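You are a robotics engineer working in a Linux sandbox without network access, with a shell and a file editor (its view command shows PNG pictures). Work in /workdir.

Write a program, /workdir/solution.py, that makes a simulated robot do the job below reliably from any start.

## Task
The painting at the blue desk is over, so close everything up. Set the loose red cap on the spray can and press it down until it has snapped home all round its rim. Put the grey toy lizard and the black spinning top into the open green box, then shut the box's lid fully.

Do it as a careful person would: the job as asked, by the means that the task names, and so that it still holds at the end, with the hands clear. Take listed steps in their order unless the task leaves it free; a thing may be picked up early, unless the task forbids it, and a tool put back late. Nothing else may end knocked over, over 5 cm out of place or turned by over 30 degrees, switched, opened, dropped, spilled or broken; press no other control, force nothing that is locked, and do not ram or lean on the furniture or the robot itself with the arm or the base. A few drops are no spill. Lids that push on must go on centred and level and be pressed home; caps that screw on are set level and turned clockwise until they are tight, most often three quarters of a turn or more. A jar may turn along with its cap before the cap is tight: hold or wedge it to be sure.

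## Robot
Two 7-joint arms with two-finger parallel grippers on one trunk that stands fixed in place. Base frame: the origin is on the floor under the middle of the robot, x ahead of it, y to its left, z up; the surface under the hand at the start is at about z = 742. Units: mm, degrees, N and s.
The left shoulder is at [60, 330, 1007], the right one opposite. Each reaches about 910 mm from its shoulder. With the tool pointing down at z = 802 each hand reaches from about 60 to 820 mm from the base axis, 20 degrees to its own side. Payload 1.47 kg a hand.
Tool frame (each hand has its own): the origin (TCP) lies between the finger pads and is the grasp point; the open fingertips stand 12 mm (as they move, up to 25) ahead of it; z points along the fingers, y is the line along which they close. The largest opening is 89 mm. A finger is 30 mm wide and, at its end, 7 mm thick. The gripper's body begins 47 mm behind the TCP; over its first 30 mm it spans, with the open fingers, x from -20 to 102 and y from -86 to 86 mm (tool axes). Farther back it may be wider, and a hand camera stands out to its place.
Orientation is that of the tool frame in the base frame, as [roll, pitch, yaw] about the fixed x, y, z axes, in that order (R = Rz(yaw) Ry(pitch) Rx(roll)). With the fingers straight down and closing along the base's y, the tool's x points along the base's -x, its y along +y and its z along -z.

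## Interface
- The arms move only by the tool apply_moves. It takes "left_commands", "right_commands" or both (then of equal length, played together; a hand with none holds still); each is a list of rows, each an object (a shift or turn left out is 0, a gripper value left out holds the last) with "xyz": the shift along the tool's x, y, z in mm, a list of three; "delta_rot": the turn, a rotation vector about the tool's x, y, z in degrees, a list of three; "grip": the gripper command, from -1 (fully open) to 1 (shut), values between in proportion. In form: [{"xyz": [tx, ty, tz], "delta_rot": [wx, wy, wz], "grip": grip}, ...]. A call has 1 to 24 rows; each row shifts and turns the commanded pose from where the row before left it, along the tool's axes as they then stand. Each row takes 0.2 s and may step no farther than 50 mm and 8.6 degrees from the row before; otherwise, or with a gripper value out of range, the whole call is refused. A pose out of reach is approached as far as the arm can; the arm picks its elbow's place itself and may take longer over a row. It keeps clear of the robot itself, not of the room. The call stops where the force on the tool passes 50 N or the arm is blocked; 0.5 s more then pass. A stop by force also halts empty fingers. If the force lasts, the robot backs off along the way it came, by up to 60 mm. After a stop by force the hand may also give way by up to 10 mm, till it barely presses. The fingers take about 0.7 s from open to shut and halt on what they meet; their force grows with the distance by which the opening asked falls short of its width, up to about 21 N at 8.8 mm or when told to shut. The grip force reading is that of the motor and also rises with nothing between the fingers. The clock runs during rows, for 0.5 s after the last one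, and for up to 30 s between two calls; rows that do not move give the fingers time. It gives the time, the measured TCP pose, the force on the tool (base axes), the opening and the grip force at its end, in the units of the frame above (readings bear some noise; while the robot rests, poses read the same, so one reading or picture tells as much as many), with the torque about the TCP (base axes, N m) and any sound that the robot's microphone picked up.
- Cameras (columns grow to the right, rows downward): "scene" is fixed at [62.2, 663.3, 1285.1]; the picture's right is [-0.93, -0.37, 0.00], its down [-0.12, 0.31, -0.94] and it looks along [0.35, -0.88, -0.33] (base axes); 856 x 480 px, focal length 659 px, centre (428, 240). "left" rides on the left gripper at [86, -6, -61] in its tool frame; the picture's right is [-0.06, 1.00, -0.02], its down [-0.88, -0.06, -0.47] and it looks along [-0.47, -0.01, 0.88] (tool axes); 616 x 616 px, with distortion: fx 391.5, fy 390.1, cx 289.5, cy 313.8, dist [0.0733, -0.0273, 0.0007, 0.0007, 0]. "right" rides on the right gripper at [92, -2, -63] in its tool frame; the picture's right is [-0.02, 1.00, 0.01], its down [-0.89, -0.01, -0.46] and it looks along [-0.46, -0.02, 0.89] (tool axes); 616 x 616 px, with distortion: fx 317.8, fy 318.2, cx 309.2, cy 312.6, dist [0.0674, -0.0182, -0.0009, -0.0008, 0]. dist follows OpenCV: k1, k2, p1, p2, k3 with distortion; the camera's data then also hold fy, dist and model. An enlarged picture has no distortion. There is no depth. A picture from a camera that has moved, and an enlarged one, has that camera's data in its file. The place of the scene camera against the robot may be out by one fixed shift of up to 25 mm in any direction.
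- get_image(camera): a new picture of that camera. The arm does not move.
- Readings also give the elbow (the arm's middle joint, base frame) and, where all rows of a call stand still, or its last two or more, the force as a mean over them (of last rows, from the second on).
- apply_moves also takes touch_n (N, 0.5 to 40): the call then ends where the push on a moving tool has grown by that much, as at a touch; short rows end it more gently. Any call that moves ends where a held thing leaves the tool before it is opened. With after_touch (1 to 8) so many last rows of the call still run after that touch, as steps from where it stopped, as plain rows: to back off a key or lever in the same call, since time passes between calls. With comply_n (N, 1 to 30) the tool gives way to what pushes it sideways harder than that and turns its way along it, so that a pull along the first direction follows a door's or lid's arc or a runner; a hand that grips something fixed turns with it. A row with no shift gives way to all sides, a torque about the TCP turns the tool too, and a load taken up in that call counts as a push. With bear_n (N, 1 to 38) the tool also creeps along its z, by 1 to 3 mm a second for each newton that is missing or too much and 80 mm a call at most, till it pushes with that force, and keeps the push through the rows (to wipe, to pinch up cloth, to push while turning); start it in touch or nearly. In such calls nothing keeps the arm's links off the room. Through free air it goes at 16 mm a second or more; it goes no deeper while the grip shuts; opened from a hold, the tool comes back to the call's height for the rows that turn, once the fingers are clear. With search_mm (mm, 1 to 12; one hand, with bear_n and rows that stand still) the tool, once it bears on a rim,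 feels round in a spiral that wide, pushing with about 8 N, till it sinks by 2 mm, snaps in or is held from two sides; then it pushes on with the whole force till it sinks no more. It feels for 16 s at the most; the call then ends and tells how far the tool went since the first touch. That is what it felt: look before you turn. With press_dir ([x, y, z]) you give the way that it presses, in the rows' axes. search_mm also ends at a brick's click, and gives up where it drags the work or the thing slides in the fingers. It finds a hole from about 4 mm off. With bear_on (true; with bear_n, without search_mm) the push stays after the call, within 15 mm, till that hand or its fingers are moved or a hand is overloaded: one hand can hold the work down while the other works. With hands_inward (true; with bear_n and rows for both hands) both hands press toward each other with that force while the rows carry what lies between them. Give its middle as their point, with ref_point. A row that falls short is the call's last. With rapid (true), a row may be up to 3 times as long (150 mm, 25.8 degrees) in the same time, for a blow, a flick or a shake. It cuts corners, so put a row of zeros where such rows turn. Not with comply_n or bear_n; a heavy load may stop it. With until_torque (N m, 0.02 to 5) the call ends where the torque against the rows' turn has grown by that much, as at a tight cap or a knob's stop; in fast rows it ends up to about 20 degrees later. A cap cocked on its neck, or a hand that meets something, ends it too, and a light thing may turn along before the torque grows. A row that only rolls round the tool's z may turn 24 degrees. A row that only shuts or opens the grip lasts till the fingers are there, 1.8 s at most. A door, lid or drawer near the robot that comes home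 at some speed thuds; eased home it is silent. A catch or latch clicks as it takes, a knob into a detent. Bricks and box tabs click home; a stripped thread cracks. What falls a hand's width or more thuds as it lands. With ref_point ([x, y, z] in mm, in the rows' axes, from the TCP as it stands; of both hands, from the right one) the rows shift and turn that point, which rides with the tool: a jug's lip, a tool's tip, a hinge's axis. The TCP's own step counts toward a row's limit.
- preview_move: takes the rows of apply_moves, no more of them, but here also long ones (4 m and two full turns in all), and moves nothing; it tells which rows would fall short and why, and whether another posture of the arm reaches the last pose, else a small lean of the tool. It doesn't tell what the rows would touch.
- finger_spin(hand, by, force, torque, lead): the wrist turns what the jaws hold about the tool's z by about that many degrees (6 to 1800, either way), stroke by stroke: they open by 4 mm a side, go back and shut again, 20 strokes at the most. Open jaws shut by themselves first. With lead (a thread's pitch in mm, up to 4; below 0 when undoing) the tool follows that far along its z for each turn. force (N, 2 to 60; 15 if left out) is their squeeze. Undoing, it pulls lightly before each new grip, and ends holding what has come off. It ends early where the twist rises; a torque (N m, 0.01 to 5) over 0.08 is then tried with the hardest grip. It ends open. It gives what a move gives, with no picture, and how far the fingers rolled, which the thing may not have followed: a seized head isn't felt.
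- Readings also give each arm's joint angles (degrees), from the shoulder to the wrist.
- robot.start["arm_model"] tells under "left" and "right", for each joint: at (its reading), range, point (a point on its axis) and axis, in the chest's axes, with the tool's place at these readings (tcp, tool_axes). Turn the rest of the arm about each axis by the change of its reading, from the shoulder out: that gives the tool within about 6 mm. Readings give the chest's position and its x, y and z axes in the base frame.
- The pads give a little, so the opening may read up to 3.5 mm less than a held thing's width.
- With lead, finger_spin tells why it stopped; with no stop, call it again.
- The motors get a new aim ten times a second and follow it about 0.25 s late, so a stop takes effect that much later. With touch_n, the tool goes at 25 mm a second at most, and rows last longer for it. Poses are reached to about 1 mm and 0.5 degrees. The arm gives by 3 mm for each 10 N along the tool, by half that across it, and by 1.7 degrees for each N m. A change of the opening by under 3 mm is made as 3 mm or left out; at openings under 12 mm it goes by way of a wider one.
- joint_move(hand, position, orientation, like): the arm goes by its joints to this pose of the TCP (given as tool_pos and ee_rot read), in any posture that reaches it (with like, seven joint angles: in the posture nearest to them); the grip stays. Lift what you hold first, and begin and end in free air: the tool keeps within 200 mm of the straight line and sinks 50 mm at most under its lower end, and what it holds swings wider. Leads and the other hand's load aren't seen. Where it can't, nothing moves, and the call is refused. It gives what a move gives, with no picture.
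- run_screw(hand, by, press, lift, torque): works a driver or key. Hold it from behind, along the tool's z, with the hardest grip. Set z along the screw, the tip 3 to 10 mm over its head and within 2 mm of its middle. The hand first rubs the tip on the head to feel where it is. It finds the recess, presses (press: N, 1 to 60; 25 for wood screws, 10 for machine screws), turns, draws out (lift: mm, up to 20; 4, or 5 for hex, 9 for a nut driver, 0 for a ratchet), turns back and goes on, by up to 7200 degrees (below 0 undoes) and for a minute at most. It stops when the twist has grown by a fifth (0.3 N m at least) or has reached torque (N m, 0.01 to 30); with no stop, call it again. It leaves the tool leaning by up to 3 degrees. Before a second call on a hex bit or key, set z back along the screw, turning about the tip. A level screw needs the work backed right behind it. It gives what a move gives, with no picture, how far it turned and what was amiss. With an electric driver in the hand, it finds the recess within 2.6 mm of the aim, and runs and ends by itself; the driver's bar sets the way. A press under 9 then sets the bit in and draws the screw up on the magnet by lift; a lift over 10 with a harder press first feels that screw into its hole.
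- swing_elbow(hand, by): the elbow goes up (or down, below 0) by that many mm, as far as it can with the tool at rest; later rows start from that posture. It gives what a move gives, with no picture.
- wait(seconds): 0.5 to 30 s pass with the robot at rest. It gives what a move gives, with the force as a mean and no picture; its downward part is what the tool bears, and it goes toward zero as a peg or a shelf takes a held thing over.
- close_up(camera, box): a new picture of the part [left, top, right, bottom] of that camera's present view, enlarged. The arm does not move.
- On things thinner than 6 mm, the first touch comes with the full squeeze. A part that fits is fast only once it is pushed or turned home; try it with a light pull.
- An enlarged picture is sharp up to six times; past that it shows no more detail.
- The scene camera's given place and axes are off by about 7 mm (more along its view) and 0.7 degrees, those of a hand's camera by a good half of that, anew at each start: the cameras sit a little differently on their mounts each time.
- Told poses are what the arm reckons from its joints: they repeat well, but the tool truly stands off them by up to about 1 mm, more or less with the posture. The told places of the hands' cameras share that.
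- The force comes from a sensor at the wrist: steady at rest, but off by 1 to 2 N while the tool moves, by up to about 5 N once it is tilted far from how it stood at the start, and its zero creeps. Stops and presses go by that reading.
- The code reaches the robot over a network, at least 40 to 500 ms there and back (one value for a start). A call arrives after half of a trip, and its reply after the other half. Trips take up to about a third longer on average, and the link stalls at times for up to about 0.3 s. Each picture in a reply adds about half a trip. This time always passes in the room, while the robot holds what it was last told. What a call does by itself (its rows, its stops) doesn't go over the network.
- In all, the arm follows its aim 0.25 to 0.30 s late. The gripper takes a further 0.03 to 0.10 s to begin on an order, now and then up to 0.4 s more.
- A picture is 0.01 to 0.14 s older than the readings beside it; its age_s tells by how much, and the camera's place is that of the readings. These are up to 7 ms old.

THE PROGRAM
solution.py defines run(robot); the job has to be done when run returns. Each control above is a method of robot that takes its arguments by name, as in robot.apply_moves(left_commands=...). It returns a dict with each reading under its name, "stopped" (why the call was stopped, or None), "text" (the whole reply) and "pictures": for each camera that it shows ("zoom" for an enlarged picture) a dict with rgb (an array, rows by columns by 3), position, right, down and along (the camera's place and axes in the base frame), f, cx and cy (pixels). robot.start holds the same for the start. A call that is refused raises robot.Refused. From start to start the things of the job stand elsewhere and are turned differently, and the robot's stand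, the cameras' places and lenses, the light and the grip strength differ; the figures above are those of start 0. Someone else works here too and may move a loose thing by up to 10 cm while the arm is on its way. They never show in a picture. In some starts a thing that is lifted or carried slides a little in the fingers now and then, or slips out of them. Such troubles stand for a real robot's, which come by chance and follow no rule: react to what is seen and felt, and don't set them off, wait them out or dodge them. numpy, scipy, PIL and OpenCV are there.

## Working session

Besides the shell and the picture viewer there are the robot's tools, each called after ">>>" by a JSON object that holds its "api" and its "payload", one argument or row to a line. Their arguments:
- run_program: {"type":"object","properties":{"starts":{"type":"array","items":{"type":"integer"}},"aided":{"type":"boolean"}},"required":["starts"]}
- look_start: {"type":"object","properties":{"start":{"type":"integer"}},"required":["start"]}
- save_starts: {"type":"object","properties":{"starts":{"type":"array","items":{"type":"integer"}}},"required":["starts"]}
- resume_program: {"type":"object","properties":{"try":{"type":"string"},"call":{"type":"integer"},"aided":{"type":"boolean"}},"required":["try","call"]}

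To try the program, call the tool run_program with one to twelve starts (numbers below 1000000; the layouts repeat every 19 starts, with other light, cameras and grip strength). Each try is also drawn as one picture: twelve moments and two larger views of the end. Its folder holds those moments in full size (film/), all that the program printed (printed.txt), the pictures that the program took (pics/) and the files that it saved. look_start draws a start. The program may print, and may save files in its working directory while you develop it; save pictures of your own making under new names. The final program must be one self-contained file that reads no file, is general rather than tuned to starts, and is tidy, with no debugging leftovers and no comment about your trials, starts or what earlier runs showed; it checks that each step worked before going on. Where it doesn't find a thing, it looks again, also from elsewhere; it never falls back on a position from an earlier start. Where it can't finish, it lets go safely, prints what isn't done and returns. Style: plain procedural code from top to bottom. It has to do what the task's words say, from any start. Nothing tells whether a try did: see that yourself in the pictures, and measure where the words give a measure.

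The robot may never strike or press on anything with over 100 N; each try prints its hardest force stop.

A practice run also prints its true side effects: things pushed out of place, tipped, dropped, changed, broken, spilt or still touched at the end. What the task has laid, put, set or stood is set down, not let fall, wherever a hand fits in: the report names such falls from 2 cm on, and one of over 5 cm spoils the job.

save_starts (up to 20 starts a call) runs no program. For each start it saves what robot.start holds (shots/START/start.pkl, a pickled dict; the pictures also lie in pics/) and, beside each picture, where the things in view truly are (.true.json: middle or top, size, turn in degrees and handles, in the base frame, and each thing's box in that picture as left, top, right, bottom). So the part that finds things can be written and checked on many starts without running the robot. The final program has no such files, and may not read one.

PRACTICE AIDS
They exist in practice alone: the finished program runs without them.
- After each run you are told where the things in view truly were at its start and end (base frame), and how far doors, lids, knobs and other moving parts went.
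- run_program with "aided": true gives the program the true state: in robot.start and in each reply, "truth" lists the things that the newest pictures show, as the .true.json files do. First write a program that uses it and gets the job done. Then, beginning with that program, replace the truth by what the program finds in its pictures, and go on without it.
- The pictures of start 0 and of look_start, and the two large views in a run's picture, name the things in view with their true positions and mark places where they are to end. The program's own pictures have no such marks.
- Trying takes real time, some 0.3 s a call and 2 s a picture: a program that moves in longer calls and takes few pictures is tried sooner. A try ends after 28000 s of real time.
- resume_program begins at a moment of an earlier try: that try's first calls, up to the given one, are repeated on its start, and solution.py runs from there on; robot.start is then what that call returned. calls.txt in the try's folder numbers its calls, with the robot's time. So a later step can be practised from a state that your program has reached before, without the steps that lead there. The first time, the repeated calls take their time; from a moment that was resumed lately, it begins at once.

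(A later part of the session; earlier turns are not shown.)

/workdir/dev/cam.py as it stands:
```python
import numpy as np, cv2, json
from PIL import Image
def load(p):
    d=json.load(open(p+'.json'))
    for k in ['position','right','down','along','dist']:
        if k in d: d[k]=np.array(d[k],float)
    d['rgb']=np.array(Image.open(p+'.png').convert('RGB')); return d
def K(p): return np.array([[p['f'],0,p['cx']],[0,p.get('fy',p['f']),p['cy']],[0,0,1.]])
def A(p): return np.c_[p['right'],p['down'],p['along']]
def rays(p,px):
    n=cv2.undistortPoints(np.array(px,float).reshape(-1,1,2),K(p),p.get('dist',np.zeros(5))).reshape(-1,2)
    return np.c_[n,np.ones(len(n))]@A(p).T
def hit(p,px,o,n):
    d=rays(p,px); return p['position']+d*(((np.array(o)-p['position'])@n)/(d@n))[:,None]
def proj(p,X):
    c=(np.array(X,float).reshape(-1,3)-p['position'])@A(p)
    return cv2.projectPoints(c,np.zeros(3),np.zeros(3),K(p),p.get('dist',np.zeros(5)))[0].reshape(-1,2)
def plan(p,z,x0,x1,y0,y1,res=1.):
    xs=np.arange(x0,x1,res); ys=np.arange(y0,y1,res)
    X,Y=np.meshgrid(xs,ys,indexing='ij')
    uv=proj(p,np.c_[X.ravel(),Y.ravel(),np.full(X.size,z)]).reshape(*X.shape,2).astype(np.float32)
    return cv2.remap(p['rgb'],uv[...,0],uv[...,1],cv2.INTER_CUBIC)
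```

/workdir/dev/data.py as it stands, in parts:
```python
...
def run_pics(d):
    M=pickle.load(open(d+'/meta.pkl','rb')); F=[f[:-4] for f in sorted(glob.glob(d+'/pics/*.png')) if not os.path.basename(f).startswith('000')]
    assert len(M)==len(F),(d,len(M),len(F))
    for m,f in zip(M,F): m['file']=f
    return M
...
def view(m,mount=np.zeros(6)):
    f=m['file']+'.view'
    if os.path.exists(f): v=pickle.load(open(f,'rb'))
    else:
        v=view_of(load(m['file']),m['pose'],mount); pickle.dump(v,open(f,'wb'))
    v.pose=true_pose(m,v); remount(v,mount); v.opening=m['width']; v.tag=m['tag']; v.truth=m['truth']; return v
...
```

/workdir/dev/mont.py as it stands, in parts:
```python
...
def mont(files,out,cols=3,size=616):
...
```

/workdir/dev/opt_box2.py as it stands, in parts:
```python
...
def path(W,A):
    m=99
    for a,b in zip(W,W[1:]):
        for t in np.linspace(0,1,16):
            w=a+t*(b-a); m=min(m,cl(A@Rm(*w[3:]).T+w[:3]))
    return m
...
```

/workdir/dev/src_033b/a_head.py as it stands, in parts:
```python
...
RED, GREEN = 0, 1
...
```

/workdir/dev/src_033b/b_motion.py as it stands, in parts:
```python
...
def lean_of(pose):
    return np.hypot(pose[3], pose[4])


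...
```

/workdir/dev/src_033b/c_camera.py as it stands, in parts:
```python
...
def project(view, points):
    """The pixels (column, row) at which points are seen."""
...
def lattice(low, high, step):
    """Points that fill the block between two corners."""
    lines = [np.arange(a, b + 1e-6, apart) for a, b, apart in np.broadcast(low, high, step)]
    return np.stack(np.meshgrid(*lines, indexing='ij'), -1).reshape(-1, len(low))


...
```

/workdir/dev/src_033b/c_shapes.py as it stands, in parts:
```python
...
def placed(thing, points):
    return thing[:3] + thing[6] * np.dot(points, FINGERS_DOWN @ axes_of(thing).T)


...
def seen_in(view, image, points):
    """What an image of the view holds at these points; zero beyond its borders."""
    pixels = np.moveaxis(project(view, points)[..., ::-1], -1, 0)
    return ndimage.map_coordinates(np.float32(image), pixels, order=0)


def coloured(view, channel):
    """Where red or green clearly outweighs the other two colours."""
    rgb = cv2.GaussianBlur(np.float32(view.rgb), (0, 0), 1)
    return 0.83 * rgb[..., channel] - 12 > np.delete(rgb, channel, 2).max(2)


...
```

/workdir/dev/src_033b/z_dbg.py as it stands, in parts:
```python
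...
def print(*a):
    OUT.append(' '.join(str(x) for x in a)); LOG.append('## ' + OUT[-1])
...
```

View /workdir/runs/034_start63/film.png

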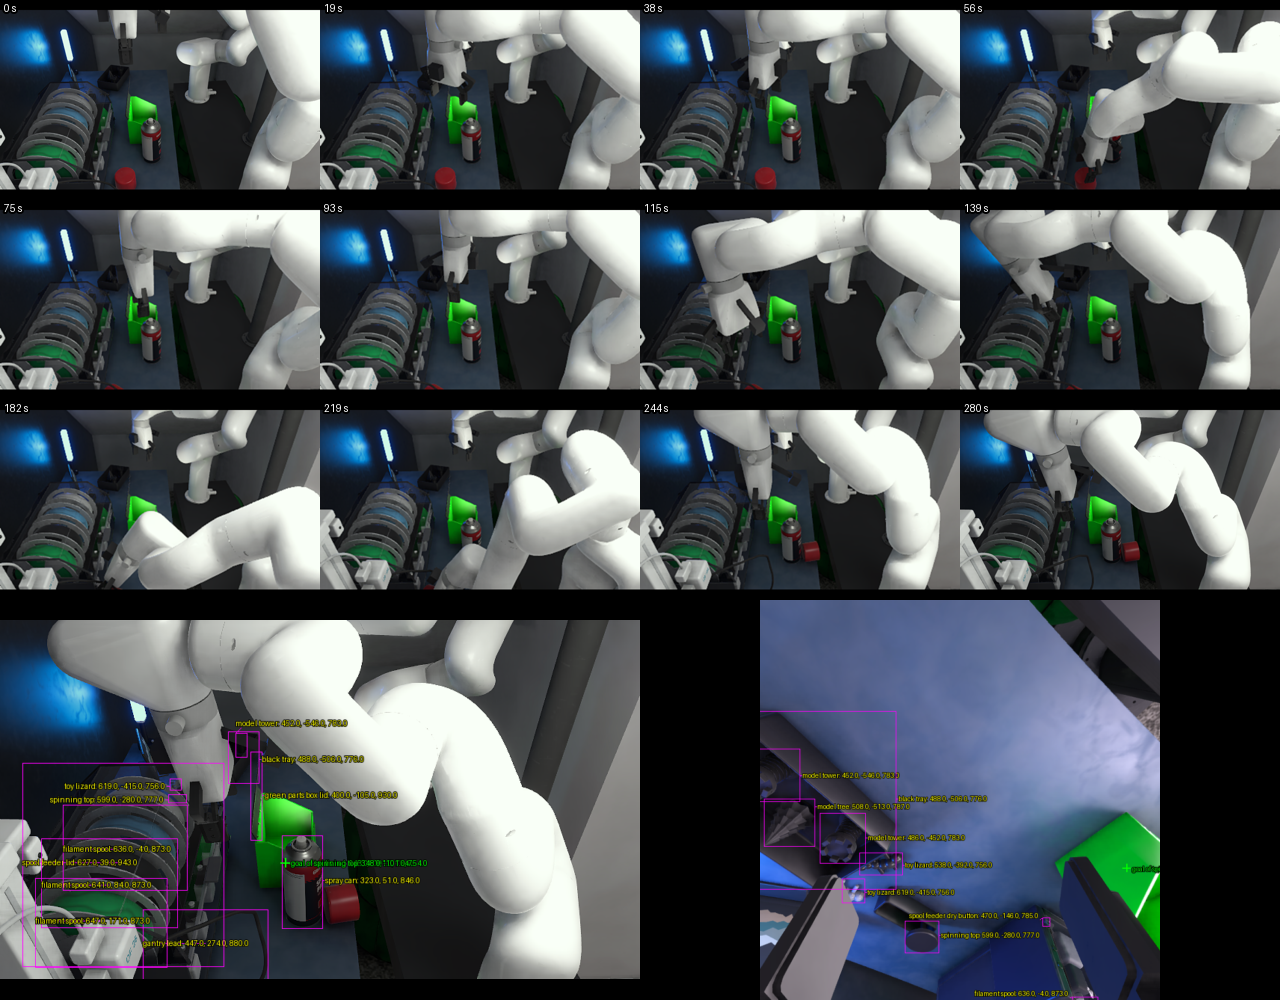

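```bash
cd /workdir/runs/034_start63; grep -v get_image log.txt | cut -c1-210 | sed -n '22,135p'
```

```text
##   conf pick_up cap [ 0.5  0.7 -1.7] 100
33 apply_moves left t60.2 [415.8, 162.0, 840.5] [180.0, 20.1, -160.2] w82.7 F[0.4, 0.1, -0.1] q[31, -7, -3, 152, -36, 26, -99] e[73, 326, 1304]  
34 apply_moves left t64.1 [415.4, 161.9, 792.8] [-179.6, 19.8, -160.0] w82.7 F[0.5, 0.2, 0.2] q[29, 1, -3, 152, -49, 18, -87] e[114, 302, 1297]  
##   conf pick_up cap [-0.   0.5 -0.9] 94
37 apply_moves left t68.0 [415.3, 161.8, 793.1] [-179.6, 19.8, -159.9] w70.8 F[0.5, 0.2, 0.3] q[29, 1, -3, 152, -49, 18, -87] e[114, 302, 1298]   | lid: 420 163 778 t0 y-118
##   lift [0. 0.] [0. 0.]
38 apply_moves left t69.8 [415.2, 162.2, 852.6] [-179.6, 19.8, -159.9] w70.8 F[0.3, 0.2, 0.0] q[31, -9, -2, 152, -33, 27, -102] e[62, 332, 1305]   | lid: 420 164 837 t0 y-118
##   grasp [319.3  48.8 940.9   6.4 -18.7  20. ] 69.8
39 apply_moves left t72.4 [398.2, 139.8, 998.7] [-179.8, 20.1, -160.1] w58.3 F[1.4, 0.3, -0.1] q[37, -25, 0, 140, -20, 55, -112] e[-3, 378, 1294] stopped in row 10 (left hand): the held  thud | lid: 451 234 791
## cap_the_can: what was held has slipped from the fingers
40 apply_moves left t73.6 [398.1, 139.6, 1042.3] [-179.8, 19.9, -160.1] w58.3 F[0.5, -0.2, -0.1] q[38, -27, 0, 134, -18, 62, -114] e[-7, 383, 1291]  
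41 apply_moves left t74.9 [352.6, 131.7, 1075.1] [-179.8, 0.2, -169.2] w58.3 F[0.0, -0.1, 0.0] q[43, -24, -7, 123, -3, 81, -132] e[10, 386, 1295]  
42 apply_moves left t75.9 [352.7, 131.7, 1075.4] [-179.8, 0.2, -169.1] w88.9 F[-0.2, -0.1, 0.1] q[43, -24, -7, 122, -3, 81, -132] e[10, 386, 1295]  
45 apply_moves left t79.4 [424.2, 112.8, 1064.9] [175.4, -21.3, -158.2] w88.9 F[-1.1, 0.2, 0.6] q[39, 4, -16, 94, 12, 99, -136] e[126, 295, 1295]  
48 apply_moves left t82.3 [353.2, 62.2, 1074.6] [180.0, 0.2, -159.3] w88.9 F[0.2, 0.0, -0.2] q[47, -16, -3, 115, -1, 80, -115] e[41, 355, 1303]  
51 apply_moves left t85.7 [353.0, 62.3, 1074.9] [179.7, 0.3, -111.7] w88.9 F[-0.1, 0.3, 0.3] q[40, -15, 1, 115, 0, 80, -69] e[37, 347, 1303]  
54 apply_moves left t89.2 [353.3, 61.9, 1074.9] [180.0, 0.0, -64.8] w88.9 F[0.4, 0.1, 0.7] q[34, -15, 6, 115, 1, 80, -24] e[32, 343, 1302]  
57 apply_moves left t92.7 [353.0, 63.2, 1074.9] [179.9, 0.0, -17.9] w88.9 F[-0.4, 0.1, 0.1] q[28, -16, 11, 115, 3, 80, 21] e[26, 337, 1303]  
##   found cap [450.4 230.7 790.4  76.8  62.5   0.   69.4] [67 58 70 92 64 53]
##   found can [322.3  50.5 753.2   0.    0.    0.   70.2] [80 89 86 91 69 85]
##   grasp [451.4 229.4 799.9   7.9   6.2 308. ] 69.4
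60 apply_moves left t107.9 [352.8, 63.0, 1074.9] [179.9, 0.0, -18.1] w82.1 F[-0.4, 0.1, 0.1] q[28, -16, 11, 115, 3, 80, 21] e[26, 337, 1303]  
61 apply_moves left t112.7 [416.6, 229.4, 1042.9] [179.9, -10.0, 128.2] w82.1 F[0.0, -0.2, 0.3] q[2, -14, 14, 118, -2, 84, 145] e[33, 318, 1303]  
62 apply_moves left t114.8 [451.6, 228.9, 1041.9] [179.9, -10.0, 128.1] w82.1 F[-0.4, -0.6, 0.2] q[2, -8, 14, 111, -3, 84, 145] e[69, 316, 1304]  
63 apply_moves left t120.8 [451.3, 229.3, 905.5] [179.9, -10.1, 127.6] w82.1 F[-0.2, -0.7, 1.3] q[2, -2, 15, 128, -6, 61, 148] e[99, 315, 1302]   | lid: 457 231 788 t96 y49
64 wait right   | lid: 457 232 787 t96 y51
##   conf pick_up cap [ 3.2 -1.   0.1] 23
## cap_the_can: the cap is not where it should be
66 apply_moves left t124.6 [451.0, 229.4, 1041.5] [179.9, -10.0, 127.6] w82.1 F[-0.1, -0.2, 0.1] q[2, -8, 14, 112, -3, 83, 144] e[68, 316, 1304]   | lid: 454 234 786 t90 y55
67 apply_moves left t130.0 [428.8, 173.8, 1060.8] [179.8, 4.3, -53.2] w82.1 F[0.1, -0.2, -0.2] q[18, -12, 5, 113, 0, 82, -29] e[49, 328, 1304]  
68 apply_moves left t134.2 [411.8, 131.9, 1075.6] [179.9, 0.1, 170.9] w82.1 F[-0.2, 0.2, 0.2] q[33, -14, -3, 114, -1, 80, -158] e[41, 345, 1304]  
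69 apply_moves left t135.3 [411.8, 132.1, 1075.7] [179.9, 0.1, 171.0] w88.9 F[-0.2, 0.1, 0.1] q[33, -14, -3, 114, -1, 80, -158] e[41, 345, 1304]  
72 apply_moves left t138.8 [481.8, 112.3, 1064.0] [-176.2, -21.9, -180.0] w88.9 F[-1.3, 0.0, 0.2] q[28, 16, -8, 79, 13, 103, -159] e[178, 275, 1274]  
75 apply_moves left t141.9 [411.7, 62.1, 1075.5] [-179.9, 0.0, -178.7] w88.9 F[-0.3, 0.1, 0.3] q[38, -7, -1, 107, 0, 80, -141] e[71, 321, 1304]  
78 apply_moves left t145.3 [411.2, 62.3, 1075.4] [-180.0, 0.0, -132.1] w88.9 F[-0.2, 0.2, 0.1] q[35, -7, 1, 107, 0, 80, -95] e[71, 320, 1304]  
81 apply_moves left t148.8 [411.3, 62.6, 1074.2] [179.9, 0.0, -85.0] w88.9 F[0.0, -0.1, 0.3] q[32, -7, 4, 107, 0, 80, -48] e[69, 319, 1304]  
84 apply_moves left t152.3 [412.1, 62.5, 1074.5] [-179.8, -0.2, -37.6] w88.9 F[-0.4, 0.2, 0.1] q[29, -7, 7, 107, 0, 79, -1] e[69, 317, 1304]  
##   found cap [452.6 232.3 785.5  50.6  74.4   0.   70.4] [96 96 96 91 88 79]
##   found can [322.6  50.1 752.6   0.    0.    0.   70.6] [76 73 90 90 78 76]
##   grasp [448.1 234.4 794.8 -12.7 -27.2 -25. ] 70.4
87 apply_moves left t168.2 [411.8, 62.1, 1075.2] [-179.9, -0.2, -37.8] w82.7 F[-0.5, 0.1, 0.2] q[29, -7, 7, 107, 0, 79, -1] e[69, 317, 1304]  
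88 apply_moves left t173.8 [413.2, 234.2, 1042.3] [179.8, 30.0, 154.8] w82.7 F[-0.1, 1.2, 0.2] q[52, -54, -32, 151, -33, 50, -164] e[-48, 512, 1215]  
89 apply_moves left t175.8 [447.8, 234.7, 1042.0] [179.9, 29.9, 154.9] w82.7 F[-0.2, 1.2, -0.4] q[58, -48, -39, 146, -37, 47, -164] e[-13, 511, 1231]  
90 apply_moves left t182.2 [448.3, 234.1, 899.1] [179.8, 29.9, 154.9] w82.7 F[-0.5, 1.3, 0.0] q[55, -30, -53, 159, -50, 15, -159] e[27, 454, 1275]  
##   conf pick_up cap [1.7 1.2 0.6] 96
93 apply_moves left t188.0 [448.0, 234.4, 840.0] [179.8, 29.9, 155.0] w82.7 F[-0.3, 1.1, -0.3] q[61, -10, -63, 161, -50, -5, -157] e[86, 379, 1299]  
##   conf pick_up cap [ 2.   0.9 -0.1] 95
96 apply_moves left t191.7 [448.0, 234.5, 841.1] [-179.6, 30.1, 155.2] w82.7 F[-0.3, 1.3, -0.1] q[62, -11, -64, 161, -49, -5, -158] e[85, 384, 1298]  
97 apply_moves left t195.5 [449.3, 234.8, 795.9] [180.0, 29.8, 154.9] w82.7 F[0.5, 1.5, 2.5] q[151, -6, -148, 163, -26, -18, -176] e[141, 343, 1293]   | lid: 455 234 786 t90 y55
##   conf pick_up cap [ 3.4  0.7 -0. ] 92
100 apply_moves left t200.0 [449.3, 234.8, 795.7] [179.8, 30.0, 154.8] w70.4 F[-0.7, 1.1, -0.1] q[156, -6, -153, 163, -27, -19, -175] e[141, 341, 1293]   | lid: 458 230 785 t90 y63
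##   lift [-7.1  3. ] [-7.1  3. ]
101 apply_moves left t201.5 [442.4, 238.2, 855.6] [179.9, 30.0, 154.6] w70.4 F[0.2, 1.4, -0.5] q[138, 2, -143, 144, -122, -18, -82] e[104, 326, 1301]   | lid: 451 234 845 t90 y63
102 apply_moves left t205.6 [436.8, 210.6, 1030.8] [-153.9, 13.7, -150.2] w69.5 F[2.3, 3.8, -4.9] q[115, 23, -126, 121, -132, -58, -3] e[59, 231, 1288] stopped in row 18 (left hand): the force  | lid: 445 208 1
103 apply_moves right t206.4 [329.9, -399.1, 957.2] [179.9, 0.0, -139.9] w88.9 F[-0.6, 0.5, 0.0] q[-69, -56, 43, 149, 35, 80, 90] e[17, -109, 1202]   | lid: 446 209 1018 t106 y103
104 apply_moves right t208.1 [310.0, -260.5, 1060.4] [-179.9, -0.1, -160.1] w88.9 F[-0.4, 0.5, -0.1] q[-63, -71, 38, 133, 38, 108, 124] e[-29, -79, 1140]  
105 swing_elbow right t209.2 [309.7, -260.3, 1060.4] [179.8, -0.2, -160.0] w88.9 F[-0.9, 0.3, 0.1] q[-48, -61, 35, 135, 30, 99, 136] e[-74, -134, 1187]   | lid: 445 209 1018 t106 y103
106 apply_moves right t211.1 [329.8, -400.8, 954.6] [-179.9, 0.3, -140.0] w88.9 F[-0.3, 0.5, 0.0] q[-51, -45, 30, 151, 23, 71, 103] e[-30, -173, 1243]   | lid: 446 208 1018 t106 y103
107 swing_elbow right t212.2 [331.0, -400.6, 955.5] [-179.7, 0.3, -140.1] w88.9 F[-0.4, 0.6, 0.1] q[-69, -55, 43, 149, 35, 78, 91] e[14, -110, 1204]  
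## cap_the_can: stopped in row 18 (left hand): the force on the tool passed its limit at 52 N (the readings are from after the stop); the commanded pose is now the measured one
108 apply_moves left t216.7 [446.8, 234.5, 826.7] [179.7, 29.7, 154.6] w69.5 F[-1.9, -0.3, -0.1] q[135, -1, -141, 154, -85, -14, -123] e[117, 340, 1299]   | lid: 456 230 815 t93 y62
109 apply_moves left t219.1 [449.8, 235.1, 797.7] [-180.0, 30.1, 155.2] w69.5 F[-0.2, 0.8, 2.1] q[152, -5, -150, 163, -27, -18, -174] e[139, 342, 1294] stopped in row 8 (left hand): the force   | lid: 459 231 7
110 apply_moves left t220.6 [450.2, 235.7, 797.6] [180.0, 30.1, 155.3] w78.8 F[-0.5, 0.8, 0.2] q[152, -5, -150, 163, -28, -18, -174] e[139, 342, 1294]   | lid: 465 227 787 t90 y73
111 apply_moves left t224.1 [450.2, 235.6, 1042.6] [-180.0, 30.0, 155.3] w78.8 F[-0.4, 1.1, -0.4] q[124, 19, -132, 118, -142, -53, -48] e[55, 257, 1296]  
112 apply_moves left t225.9 [394.4, 131.9, 1075.2] [179.7, 0.0, 176.7] w78.8 F[-0.3, -0.3, 0.4] q[83, 31, -83, 85, -148, -90, -1] e[128, 178, 1253]   | lid: 255 63 785 t89 y-83
113 apply_moves left t227.0 [394.2, 131.6, 1074.5] [179.8, 0.0, 176.6] w88.9 F[-0.4, 0.2, -0.1] q[83, 31, -83, 85, -148, -90, -2] e[128, 178, 1253]  
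116 apply_moves left t230.9 [424.0, 122.1, 1069.5] [-178.5, -9.6, -179.3] w88.9 F[-0.8, -0.2, 0.5] q[25, 27, 2, 65, -175, -94, 28] e[222, 251, 1242]  
117 apply_moves left t231.7 [425.4, 122.6, 1068.0] [-178.1, -9.6, -178.9] w88.9 F[-0.9, 0.1, -0.1] q[25, 27, 1, 65, -174, -94, 28] e[223, 251, 1242]  
118 apply_moves left t232.6 [425.3, 122.5, 1067.3] [-178.1, -10.1, -178.9] w88.9 F[-0.5, 0.2, -0.1] q[24, 27, 1, 65, -174, -94, 28] e[224, 251, 1242]  
## cap_the_can: the left hand cannot reach [ 465.  112. 1065.]
119 apply_moves left t234.2 [426.4, 123.5, 1067.3] [-178.1, -10.1, -178.9] w88.9 F[-0.3, 0.2, 0.1] q[24, 28, 1, 65, -174, -94, 27] e[226, 251, 1240]  
120 apply_moves left t235.5 [350.5, 131.5, 1075.4] [-179.7, -0.2, -167.9] w88.9 F[-0.4, -0.3, 0.8] q[73, 6, -44, 93, -175, -81, 41] e[115, 272, 1293]  
121 apply_moves left t236.4 [350.5, 131.2, 1075.4] [-179.9, -0.2, -168.0] w88.9 F[-0.4, -0.1, 0.2] q[73, 6, -44, 93, -175, -82, 41] e[114, 270, 1294]  
124 apply_moves left t239.2 [389.7, 120.6, 1069.6] [178.2, -11.9, -162.2] w88.9 F[-0.9, 0.0, 0.1] q[48, 23, -30, 75, -162, -94, 35] e[184, 229, 1258]  
125 apply_moves left t240.1 [392.4, 120.2, 1069.7] [178.2, -12.9, -162.1] w88.9 F[-0.4, 0.1, 0.1] q[36, 23, -13, 73, -167, -94, 40] e[197, 244, 1257]  
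126 apply_moves left t240.9 [394.8, 119.3, 1069.5] [178.0, -13.3, -161.5] w88.9 F[-0.7, 0.1, -0.2] q[28, 23, -1, 72, -171, -94, 45] e[207, 252, 1254]  
## cap_the_can: the left hand cannot reach [ 420.  112. 1065.]
127 apply_moves left t241.8 [394.6, 119.2, 1069.5] [178.0, -13.3, -161.6] w88.9 F[-0.8, 0.0, 0.1] q[28, 23, -1, 72, -171, -94, 45] e[207, 252, 1254]  
128 apply_moves left t243.6 [403.4, 132.1, 1074.7] [180.0, -0.3, 173.6] w88.9 F[-0.4, 0.4, 0.1] q[40, 15, -13, 81, -176, -84, 20] e[163, 259, 1277]  
129 apply_moves left t244.4 [403.5, 131.9, 1074.9] [180.0, -0.3, 173.7] w88.9 F[-0.1, 0.3, -0.2] q[40, 15, -13, 80, -176, -84, 20] e[163, 259, 1277]  
132 apply_moves left t247.1 [430.0, 125.2, 1071.4] [-178.2, -8.2, 176.9] w88.9 F[-0.6, 0.3, 0.1] q[34, 27, -14, 65, -169, -95, 18] e[217, 238, 1242]  
133 apply_moves left t248.0 [432.0, 124.3, 1069.6] [-177.6, -8.7, 177.4] w88.9 F[-0.3, 0.0, 0.0] q[25, 28, 1, 64, -175, -94, 23] e[226, 251, 1240]  
134 apply_moves left t248.8 [433.2, 124.2, 1068.5] [-177.7, -8.7, 177.4] w88.9 F[-0.8, -0.1, 0.0] q[25, 28, 1, 63, -174, -94, 23] e[227, 250, 1240]  
## cap_the_can: the left hand cannot reach [ 474.  112. 1065.]
135 apply_moves left t249.6 [433.0, 124.2, 1068.6] [-177.6, -8.7, 177.4] w88.9 F[-0.7, 0.0, -0.1] q[25, 28, 1, 63, -174, -94, 23] e[227, 250, 1240]  
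136 apply_moves left t250.9 [403.7, 132.1, 1075.0] [-179.9, -0.1, 173.9] w88.9 F[-0.5, -0.1, 0.3] q[40, 14, -13, 80, -176, -84, 20] e[163, 259, 1277]  
137 apply_moves left t251.7 [403.6, 132.0, 1075.2] [-179.9, -0.2, 173.9] w88.9 F[-0.2, -0.3, -0.1] q[40, 14, -13, 80, -176, -84, 20] e[163, 259, 1277]  
140 apply_moves left t254.4 [429.9, 125.1, 1070.9] [-178.4, -8.3, 177.2] w88.9 F[-0.6, -0.1, 0.2] q[32, 27, -10, 64, -170, -95, 20] e[219, 240, 1242]  
141 apply_moves left t255.2 [430.4, 124.0, 1070.5] [-178.3, -8.3, 177.2] w88.9 F[-0.8, 0.2, 0.0] q[26, 27, 0, 64, -175, -94, 24] e[225, 248, 1241]  
142 apply_moves left t256.0 [431.7, 124.4, 1069.9] [-178.0, -8.5, 177.6] w88.9 F[-0.7, 0.0, 0.5] q[25, 28, 0, 64, -174, -94, 24] e[226, 250, 1241]  
## cap_the_can: the left hand cannot reach [ 474.  112. 1065.]
143 apply_moves left t256.9 [431.7, 124.6, 1069.6] [-178.0, -8.5, 177.6] w88.9 F[-0.5, 0.0, 0.3] q[25, 28, 0, 64, -175, -94, 24] e[226, 250, 1241]  
144 apply_moves left t258.2 [350.2, 131.5, 1075.1] [-179.8, -0.2, -167.9] w88.9 F[-0.6, 0.5, 0.1] q[72, 6, -42, 93, -175, -81, 41] e[115, 272, 1294]  
145 apply_moves left t259.1 [350.4, 131.1, 1075.2] [180.0, -0.2, -168.0] w88.9 F[-0.3, 0.0, 0.1] q[72, 6, -42, 93, -175, -82, 41] e[116, 272, 1294]  
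148 apply_moves left t261.7 [389.7, 120.8, 1069.7] [178.1, -12.2, -162.4] w88.9 F[-0.8, -0.2, 0.0] q[47, 23, -29, 75, -162, -94, 35] e[187, 229, 1257]  
149 apply_moves left t262.7 [391.7, 120.0, 1068.9] [178.1, -13.2, -161.9] w88.9 F[-1.0, -0.9, -0.3] q[36, 23, -13, 73, -167, -94, 41] e[198, 244, 1256]  
150 apply_moves left t263.5 [393.7, 119.2, 1069.2] [178.1, -13.7, -161.9] w88.9 F[-0.5, 0.2, 0.0] q[26, 23, 1, 72, -172, -94, 45] e[208, 255, 1253]  
## cap_the_can: the left hand cannot reach [ 420.  112. 1065.]
151 apply_moves left t264.4 [393.6, 119.3, 1068.9] [178.1, -13.7, -161.9] w88.9 F[-0.8, -0.1, 0.2] q[26, 23, 1, 72, -172, -94, 45] e[208, 255, 1254]  
152 apply_moves left t266.2 [395.8, 132.5, 1074.9] [-179.9, 0.1, 176.8] w88.9 F[-0.4, -0.2, 0.0] q[43, 13, -16, 83, -176, -83, 23] e[154, 260, 1280]  
153 apply_moves left t267.1 [395.6, 132.2, 1074.9] [-180.0, 0.1, 176.9] w88.9 F[-0.3, -0.1, 0.1] q[43, 13, -15, 83, -176, -83, 24] e[154, 260, 1280]  
156 apply_moves left t269.9 [425.8, 122.8, 1069.2] [-178.4, -9.7, -179.2] w88.9 F[-0.6, 0.1, -0.1] q[24, 27, 2, 65, -175, -95, 28] e[225, 251, 1242]  
157 apply_moves left t270.8 [425.9, 123.5, 1068.5] [-178.4, -9.7, -178.7] w88.9 F[-0.6, 0.2, 0.2] q[24, 27, 2, 65, -175, -94, 28] e[225, 252, 1242]  
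158 apply_moves left t271.6 [426.9, 123.7, 1067.6] [-178.4, -9.7, -178.7] w88.9 F[-0.8, 0.1, 0.0] q[24, 27, 2, 65, -175, -94, 28] e[225, 251, 1242]  
## cap_the_can: the left hand cannot reach [ 465.  112. 1065.]
159 apply_moves left t272.4 [426.8, 123.7, 1067.6] [-178.4, -9.7, -178.7] w88.9 F[-0.7, 0.1, 0.0] q[24, 27, 2, 65, -175, -94, 28] e[225, 251, 1242]  
160 apply_moves left t273.7 [411.5, 132.0, 1074.7] [-179.5, -0.2, 171.3] w88.9 F[-0.2, -0.2, 0.5] q[37, 16, -11, 78, -176, -85, 17] e[171, 258, 1274]  
161 apply_moves left t274.5 [411.5, 131.7, 1075.0] [-179.5, -0.2, 171.4] w88.9 F[-0.2, 0.1, 0.4] q[37, 16, -10, 78, -176, -85, 17] e[171, 258, 1274]  
164 apply_moves left t277.2 [435.9, 124.3, 1071.2] [-177.9, -7.4, 174.2] w88.9 F[-0.6, 0.1, 0.0] q[26, 28, 0, 63, -175, -94, 20] e[226, 248, 1239]  
165 apply_moves left t278.0 [436.7, 124.9, 1070.3] [-177.9, -7.9, 174.8] w88.9 F[-0.9, 0.0, 0.0] q[26, 29, 0, 62, -175, -95, 20] e[229, 247, 1238]  
166 apply_moves left t278.9 [437.0, 124.5, 1069.2] [-177.4, -7.9, 174.7] w88.9 F[-0.5, 0.2, 0.0] q[26, 28, 0, 63, -174, -94, 20] e[228, 247, 1237]  
## cap_the_can: the left hand cannot reach [ 481.  112. 1065.]
167 apply_moves left t279.7 [436.9, 124.6, 1069.3] [-177.4, -7.9, 174.7] w88.9 F[-0.6, -0.1, 0.0] q[26, 28, 0, 63, -174, -94, 20] e[228, 247, 1237]  
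## Not done: capping the spray can; finding the box; putting the grey lizard into the box; putting the spinning top into the box; shutting the box
```

```bash
cd /workdir; ls runs/034_start63/pics | grep png | tr '\n' ' '; cat dev/mont.py | head -20; cat dev/arm.py
```

```text
000_left.png 000_right.png 000_scene.png 009_left.png 013_left.png 016_left.png 020_left.png 023_left.png 027_left.png 036_left.png 040_left.png 045_left.png 055_left.png 059_left.png 062_left.png 066_left.png 069_left.png 073_left.png 082_left.png 089_left.png 093_left.png 096_left.png 100_left.png 103_left.png 106_left.png 114_left.png 117_left.png 122_left.png 140_left.png 149_left.png 158_left.png 166_left.png 175_left.png 183_left.png 192_left.png import sys
from PIL import Image, ImageDraw
def mont(files,out,cols=3,size=616):
    rows=(len(files)+cols-1)//cols
    M=Image.new('RGB',(size*cols,size*rows))
    for i,f in enumerate(files):
        im=Image.open(f).convert('RGB') if isinstance(f,str) else Image.fromarray(f)
        k=size/max(im.size); im=im.resize((int(im.size[0]*k),int(im.size[1]*k)))
        if isinstance(f,str): ImageDraw.Draw(im).text((3,3),f[-40:],fill=(255,255,0))
        M.paste(im,(size*(i%cols),size*(i//cols)))
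    M.save(out)
if __name__=='__main__':
    mont(sys.argv[4:],sys.argv[1],int(sys.argv[2]),int(sys.argv[3]))
import numpy as np,pickle,glob,re,cv2
np.set_printoptions(precision=1,suppress=True,linewidth=200)
M0=pickle.load(open('/workdir/shots/0/start.pkl','rb'))['arm_model']
MOD={h:{k:np.array(v,float) for k,v in M0[h].items()} for h in M0}
for h in MOD: MOD[h]['axis']/=np.linalg.norm(MOD[h]['axis'],axis=1,keepdims=True)
O=np.array([0,0,1007.])
def rod(v): return cv2.Rodrigues(v)[0]
def fk(h,q):
    m=MOD[h]; R=np.eye(3); t=np.zeros(3); P=np.zeros((7,3)); A=np.zeros((7,3)); d=np.radians(q-m['at'])
    for i in range(7):
        p=m['point'][i]; P[i]=R@p+t; A[i]=R@m['axis'][i]; Ri=rod(m['axis'][i]*d[i]); t=t+R@(p-Ri@p); R=R@Ri
    return P+O,A,R@m['tcp']+t+O,R@m['tool_axes'].T
def cross(a,b): return np.stack([a[...,1]*b[...,2]-a[...,2]*b[...,1],a[...,2]*b[...,0]-a[...,0]*b[...,2],a[...,0]*b[...,1]-a[...,1]*b[...,0]],-1)
def swivel(P):
    s,e,w=P[0],P[3],P[4]; a=(w-s)/np.linalg.norm(w-s); up=np.array([0,0,1.])-a*a[2]; up/=np.linalg.norm(up); l=cross(up,a)
    return np.degrees(np.arctan2((e-s)@l,(e-s)@up))
def step(h,q,p,R,w=np.ones(7),pull=None):
    P,A,tc,Q=fk(h,q); J=np.r_[cross(A,tc-P).T/300,A.T]; e=np.r_[(p-tc)/300,cv2.Rodrigues(R@Q.T)[0][:,0]]
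    z=np.zeros(7) if pull is None else np.radians(pull)
    return q+np.degrees(z+w*(J.T@np.linalg.solve((J*w)@J.T+1e-5*np.eye(6),e-J@z)))
def read_log(d):
    out=[]
    for l in open(d+'/log.txt'):
        m=re.match(r'(\d+) (apply_moves|swing_elbow) (\w+) t(\S+) (\[.*?\]) (\[.*?\]) w(\S+) F\[.*?\] q(\[.*?\]) e(\[.*?\]) ?(.*)',l)
        if m:
            q=np.array(eval(m[8]),float); out.append(dict(n=int(m[1]),name=m[2],h=m[3],t=float(m[4]),p=np.array(eval(m[5])),rot=eval(m[6]),q=q+.5*np.sign(q),e=np.array(eval(m[9])),rest=m[10]))
    return out
```

```bash
cd /workdir; P=runs/034_start63/pics; python dev/mont.py v/m.png 3 440 $P/089_left.png $P/093_left.png $P/114_left.png $P/117_left.png $P/122_left.png $P/140_left.png
```

```text
(no output)
```

View /workdir/v/m.png

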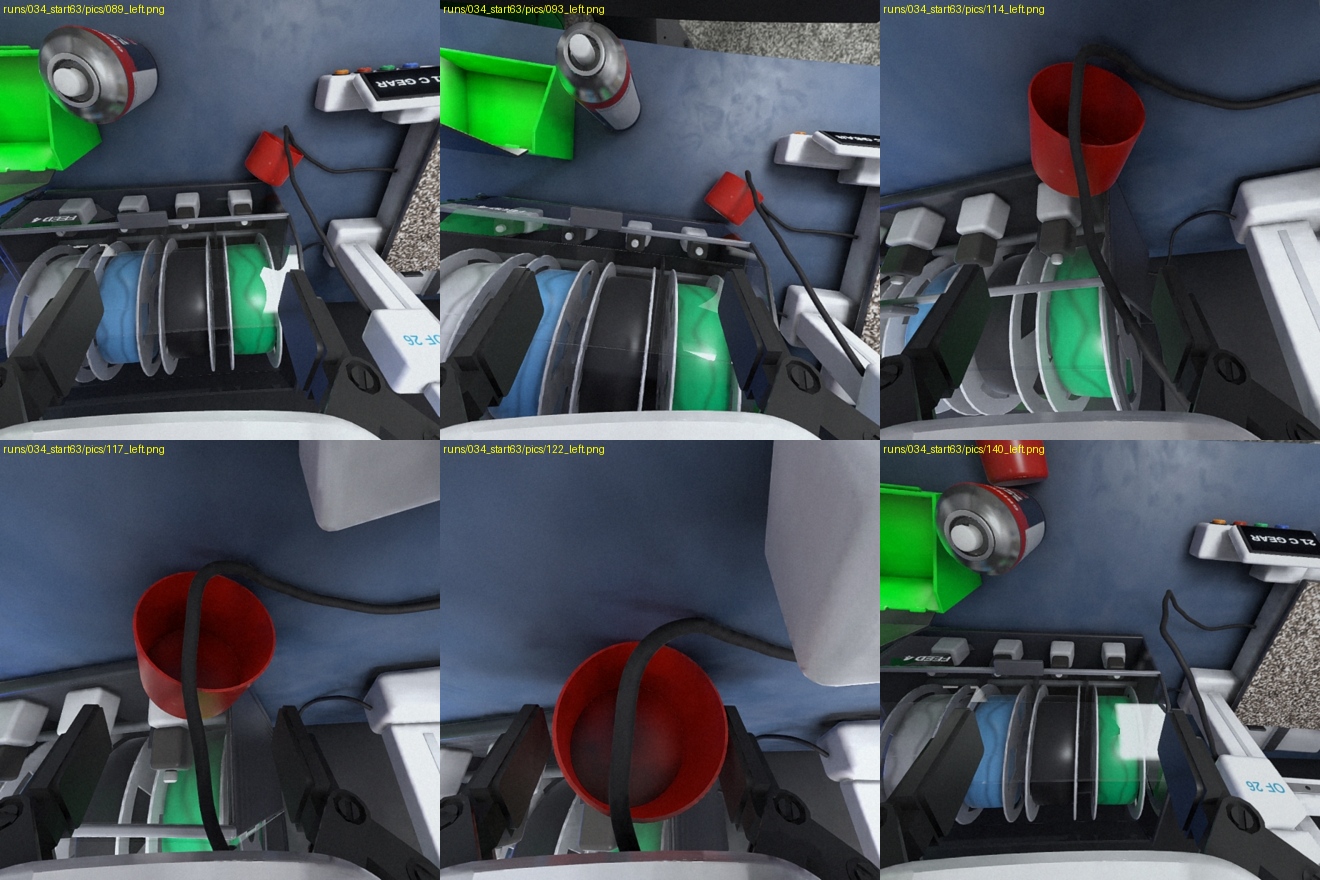

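```bash
cd /workdir/dev; cat base.py; cat data.py | head -60; cat capsets.py | head -30
```

```text
import numpy as np, cv2, pickle, time
from scipy.spatial.transform import Rotation as Rot
S={}
def note(r):
    S.update({k:v for k,v in r.items() if k not in('pictures',)})
    return r
def pose(h):
    return np.array(S[h+'_tool_pos'],float), Rot.from_euler('xyz',S[h+'_ee_rot'],degrees=True).as_matrix()
def down(yaw=0,pitch=0,roll=0):
    # pitch>0: fingers lean forward (away from camera)
    return (Rot.from_euler('z',yaw,degrees=True)*Rot.from_euler('y',-pitch,degrees=True)*Rot.from_euler('x',roll,degrees=True)).as_matrix()@np.diag([-1.,1,-1])
def rows_to(p0,R0,p1,R1,step=40,turn=8,grip=None):
    rv=Rot.from_matrix(R0.T@R1).as_rotvec(degrees=True)
    n=int(max(1,np.ceil(np.linalg.norm(p1-p0)/step),np.ceil(np.linalg.norm(rv)/turn)))
    out=[];R=R0
    for i in range(n):
        r={'xyz':(R.T@(p1-p0)/n).tolist(),'delta_rot':(rv/n).tolist()}
        if grip is not None: r['grip']=grip
        out.append(r); R=R@Rot.from_rotvec(rv/n,degrees=True).as_matrix()
    return out
def go(robot,h,p,R=None,step=40,turn=8,grip=None,**kw):
    p0,R0=pose(h)
    if R is None: R=R0
    rows=rows_to(p0,R0,np.array(p,float),R,step,turn,grip)
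    for i in range(0,len(rows),24):
        r=note(robot.apply_moves(**{h+'_commands':rows[i:i+24]},**kw))
        if r['stopped']: break
    q,Q=pose(h)
    print('go',h,np.round(p,1),'->',q,'rot err',round(np.degrees(Rot.from_matrix(Q.T@R).magnitude()),2),(r['stopped'] or '')[:70],S[h+'_wrist_force'],S[h+'_joint angles'],r.get('heard',''))
    return r
def grip(robot,h,g):
    r=note(robot.apply_moves(**{h+'_commands':[{'grip':g}]}))
    print('grip',h,g,S[h+'_grip_width'],S[h+'_grasp_force'],S[h+'_wrist_force'],r['stopped'])
    return r
def thing(r,name):
    return [t for t in (r['truth']['things'] if isinstance(r['truth'],dict) else r['truth']) if t['name']==name]
def tip(w): return 12+np.sqrt(55**2-(w/2-8.9)**2)-42.04
def gcmd(w): return float(np.clip(1-2*w/88.7,-1,1))
def extra(r): return [l for l in r['text'].split('\n') if not l.startswith(('left_','right_','chest','clock','left joints','right joints'))]
def allthings(robot,cams=('scene','left','right')):
    T={}
    for c in cams:
        for t in robot.get_image(camera=c)['truth']: T.setdefault(t['name'],t)
    return T
def rel(robot,h,d,still=0,n=1,**kw):
    p,R=pose(h)
    return note(robot.apply_moves(**{h+'_commands':[{'xyz':(R.T@np.array(d,float)/n).tolist()}]*n+[{}]*still},**kw))
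def short(r,name):
    return [(t['centre'],t.get('tilt'),t.get('yaw'),t.get('foot_top_z'),t.get('now')) for t in thing(r,name)]
import sys,glob,pickle,os,json,time; sys.path.insert(0,'/workdir/dev')
import numpy as np, cv2
from cam import load
from mont import mont
np.set_printoptions(precision=1,suppress=True,linewidth=200)
def run_pics(d):
    M=pickle.load(open(d+'/meta.pkl','rb')); F=[f[:-4] for f in sorted(glob.glob(d+'/pics/*.png')) if not os.path.basename(f).startswith('000')]
    assert len(M)==len(F),(d,len(M),len(F))
    for m,f in zip(M,F): m['file']=f
    return M
DEBUG=True
for f in sorted(glob.glob('/workdir/src/[abcde]_*.py')):
    if 'truth' not in f and 'task0' not in f: exec(compile(open(f).read(),f,'exec'))
def soften(errors, scale): return np.sign(errors) * scale * np.sqrt(np.log1p((errors / scale) ** 2))
from scipy.optimize import least_squares
_C={}
def view(m,mount=np.zeros(6)):
    f=m['file']+'.view'
    if os.path.exists(f): v=pickle.load(open(f,'rb'))
    else:
        v=view_of(load(m['file']),m['pose'],mount); pickle.dump(v,open(f,'wb'))
    v.pose=true_pose(m,v); remount(v,mount); v.opening=m['width']; v.tag=m['tag']; v.truth=m['truth']; return v
def draw(v,dashes,k=2,size=260,im=None,col=None):
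    im=cv2.resize(v.rgb,None,fx=k,fy=k,interpolation=cv2.INTER_CUBIC); im=np.uint8((im/255.)**.7*255)
    q=project(v,dashes.mean(1))*k+(k-1)/2
    for a,g in zip(q,gaps(v,dashes)): cv2.circle(im,tuple(int(x*16) for x in a),20,(0,255,0) if abs(g)<1 else (255,0,255),-1,cv2.LINE_AA,4)
    c=((q.min(0)+q.max(0))/2).astype(int).clip(size,616*k-size)
    return im[c[1]-size:c[1]+size,c[0]-size:c[0]+size].copy()

def true_pose(m,v):
    st=m['file'].split('_start')[1].split('/')[0]; h=m['hand']
    if int(m['file'].split('runs/')[1][:3])>15: return m['pose']
    if (st,h) not in _C:
        S=pickle.load(open(f'/workdir/shots/{st}/start.pkl','rb')); p=S['pictures'][h]
        R=Rotation.from_euler('xyz',S[h+'_ee_rot'],degrees=True).as_matrix(); A=np.c_[p['right'],p['down'],p['along']]
        _C[st,h]=(np.subtract(S[h+'_tool_pos'],p['position'])@A,A.T@R)
    t,R=_C[st,h]
    return present(SimpleNamespace(read={h+'_tool_pos':v.told_place+v.told_axes@t,h+'_ee_rot':Rotation.from_matrix(v.told_axes@R).as_euler('xyz',degrees=True)}),h)
from data import *
def capsets(pat,most=3):
    for d in sorted(glob.glob('../runs/'+pat)):
        M=run_pics(d); seen=[]
        for i,m in enumerate(M):
            if m['tag']=='cap_the_can' and (i==0 or M[i-1]['tag']!='cap_the_can') and i+5<len(M):
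                t=M[i+5]['truth']['lid']; key=(round(t['centre'][0]/8),round(t['centre'][1]/8),t['tilt'])
                if seen.count(key)>=(most if t['tilt']>5 else 1): continue
                seen.append(key); mount=M[min(i+6,len(M)-1)]['mount']
                yield d[8:],[view(x,mount) for x in M[i:i+6]],t,M[i],mount
```

```bash
cd /workdir/dev; export OMP_NUM_THREADS=1; cat > t_lead.py <<'E'
from data import *
out=[]
for d in sorted(glob.glob('../runs/0[23]*')):
    if not os.path.exists(d+'/meta.pkl'): continue
    try: M=run_pics(d)
    except Exception as e: continue
    for i,m in enumerate(M):
        if m['tag']=='pick_up:cap' and m.get('thing') is not None and len(m['thing'])==7 and m['pose'][2]-m['thing'][2]<30:
            v=view(m,m['mount']); cap=m['thing']
            P=placed(cap,lattice([-.25]*3,[.25]*3,.03))
            r=seen_in(v,coloured(v,RED),P).mean()
            im=v.rgb.copy(); im[~coloured(v,RED)]//=2
            q=np.int32(project(v,P)); cv2.polylines(im,[cv2.convexHull(q)],True,(255,255,0),2)
            out.append((r,d[8:],i,lean_of(cap),im))
out.sort(key=lambda x:x[0]); print(len(out))
for o in out[:16]: print('%.3f'%o[0],o[1],o[2],int(o[3]))
mont([o[-1] for o in out[:12]],'../v/m.png',4,300)
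E
python t_lead.py
```

```text
87
0.577 034_start63 24 89
0.738 023_start24 17 181
0.752 022_start24 40 181
0.767 023_start29 17 181
0.829 024_start30 17 29
0.873 023_start26 17 180
0.889 030_start40 8 0
0.921 022_start27 66 180
0.933 022_start27 8 0
0.956 033_start61 17 0
0.956 025_start33 8 0
0.964 027_start33 8 0
0.975 031_start52 8 0
0.976 034_start52 8 0
0.981 033_start63 8 0
0.985 022_start31 16 0
```

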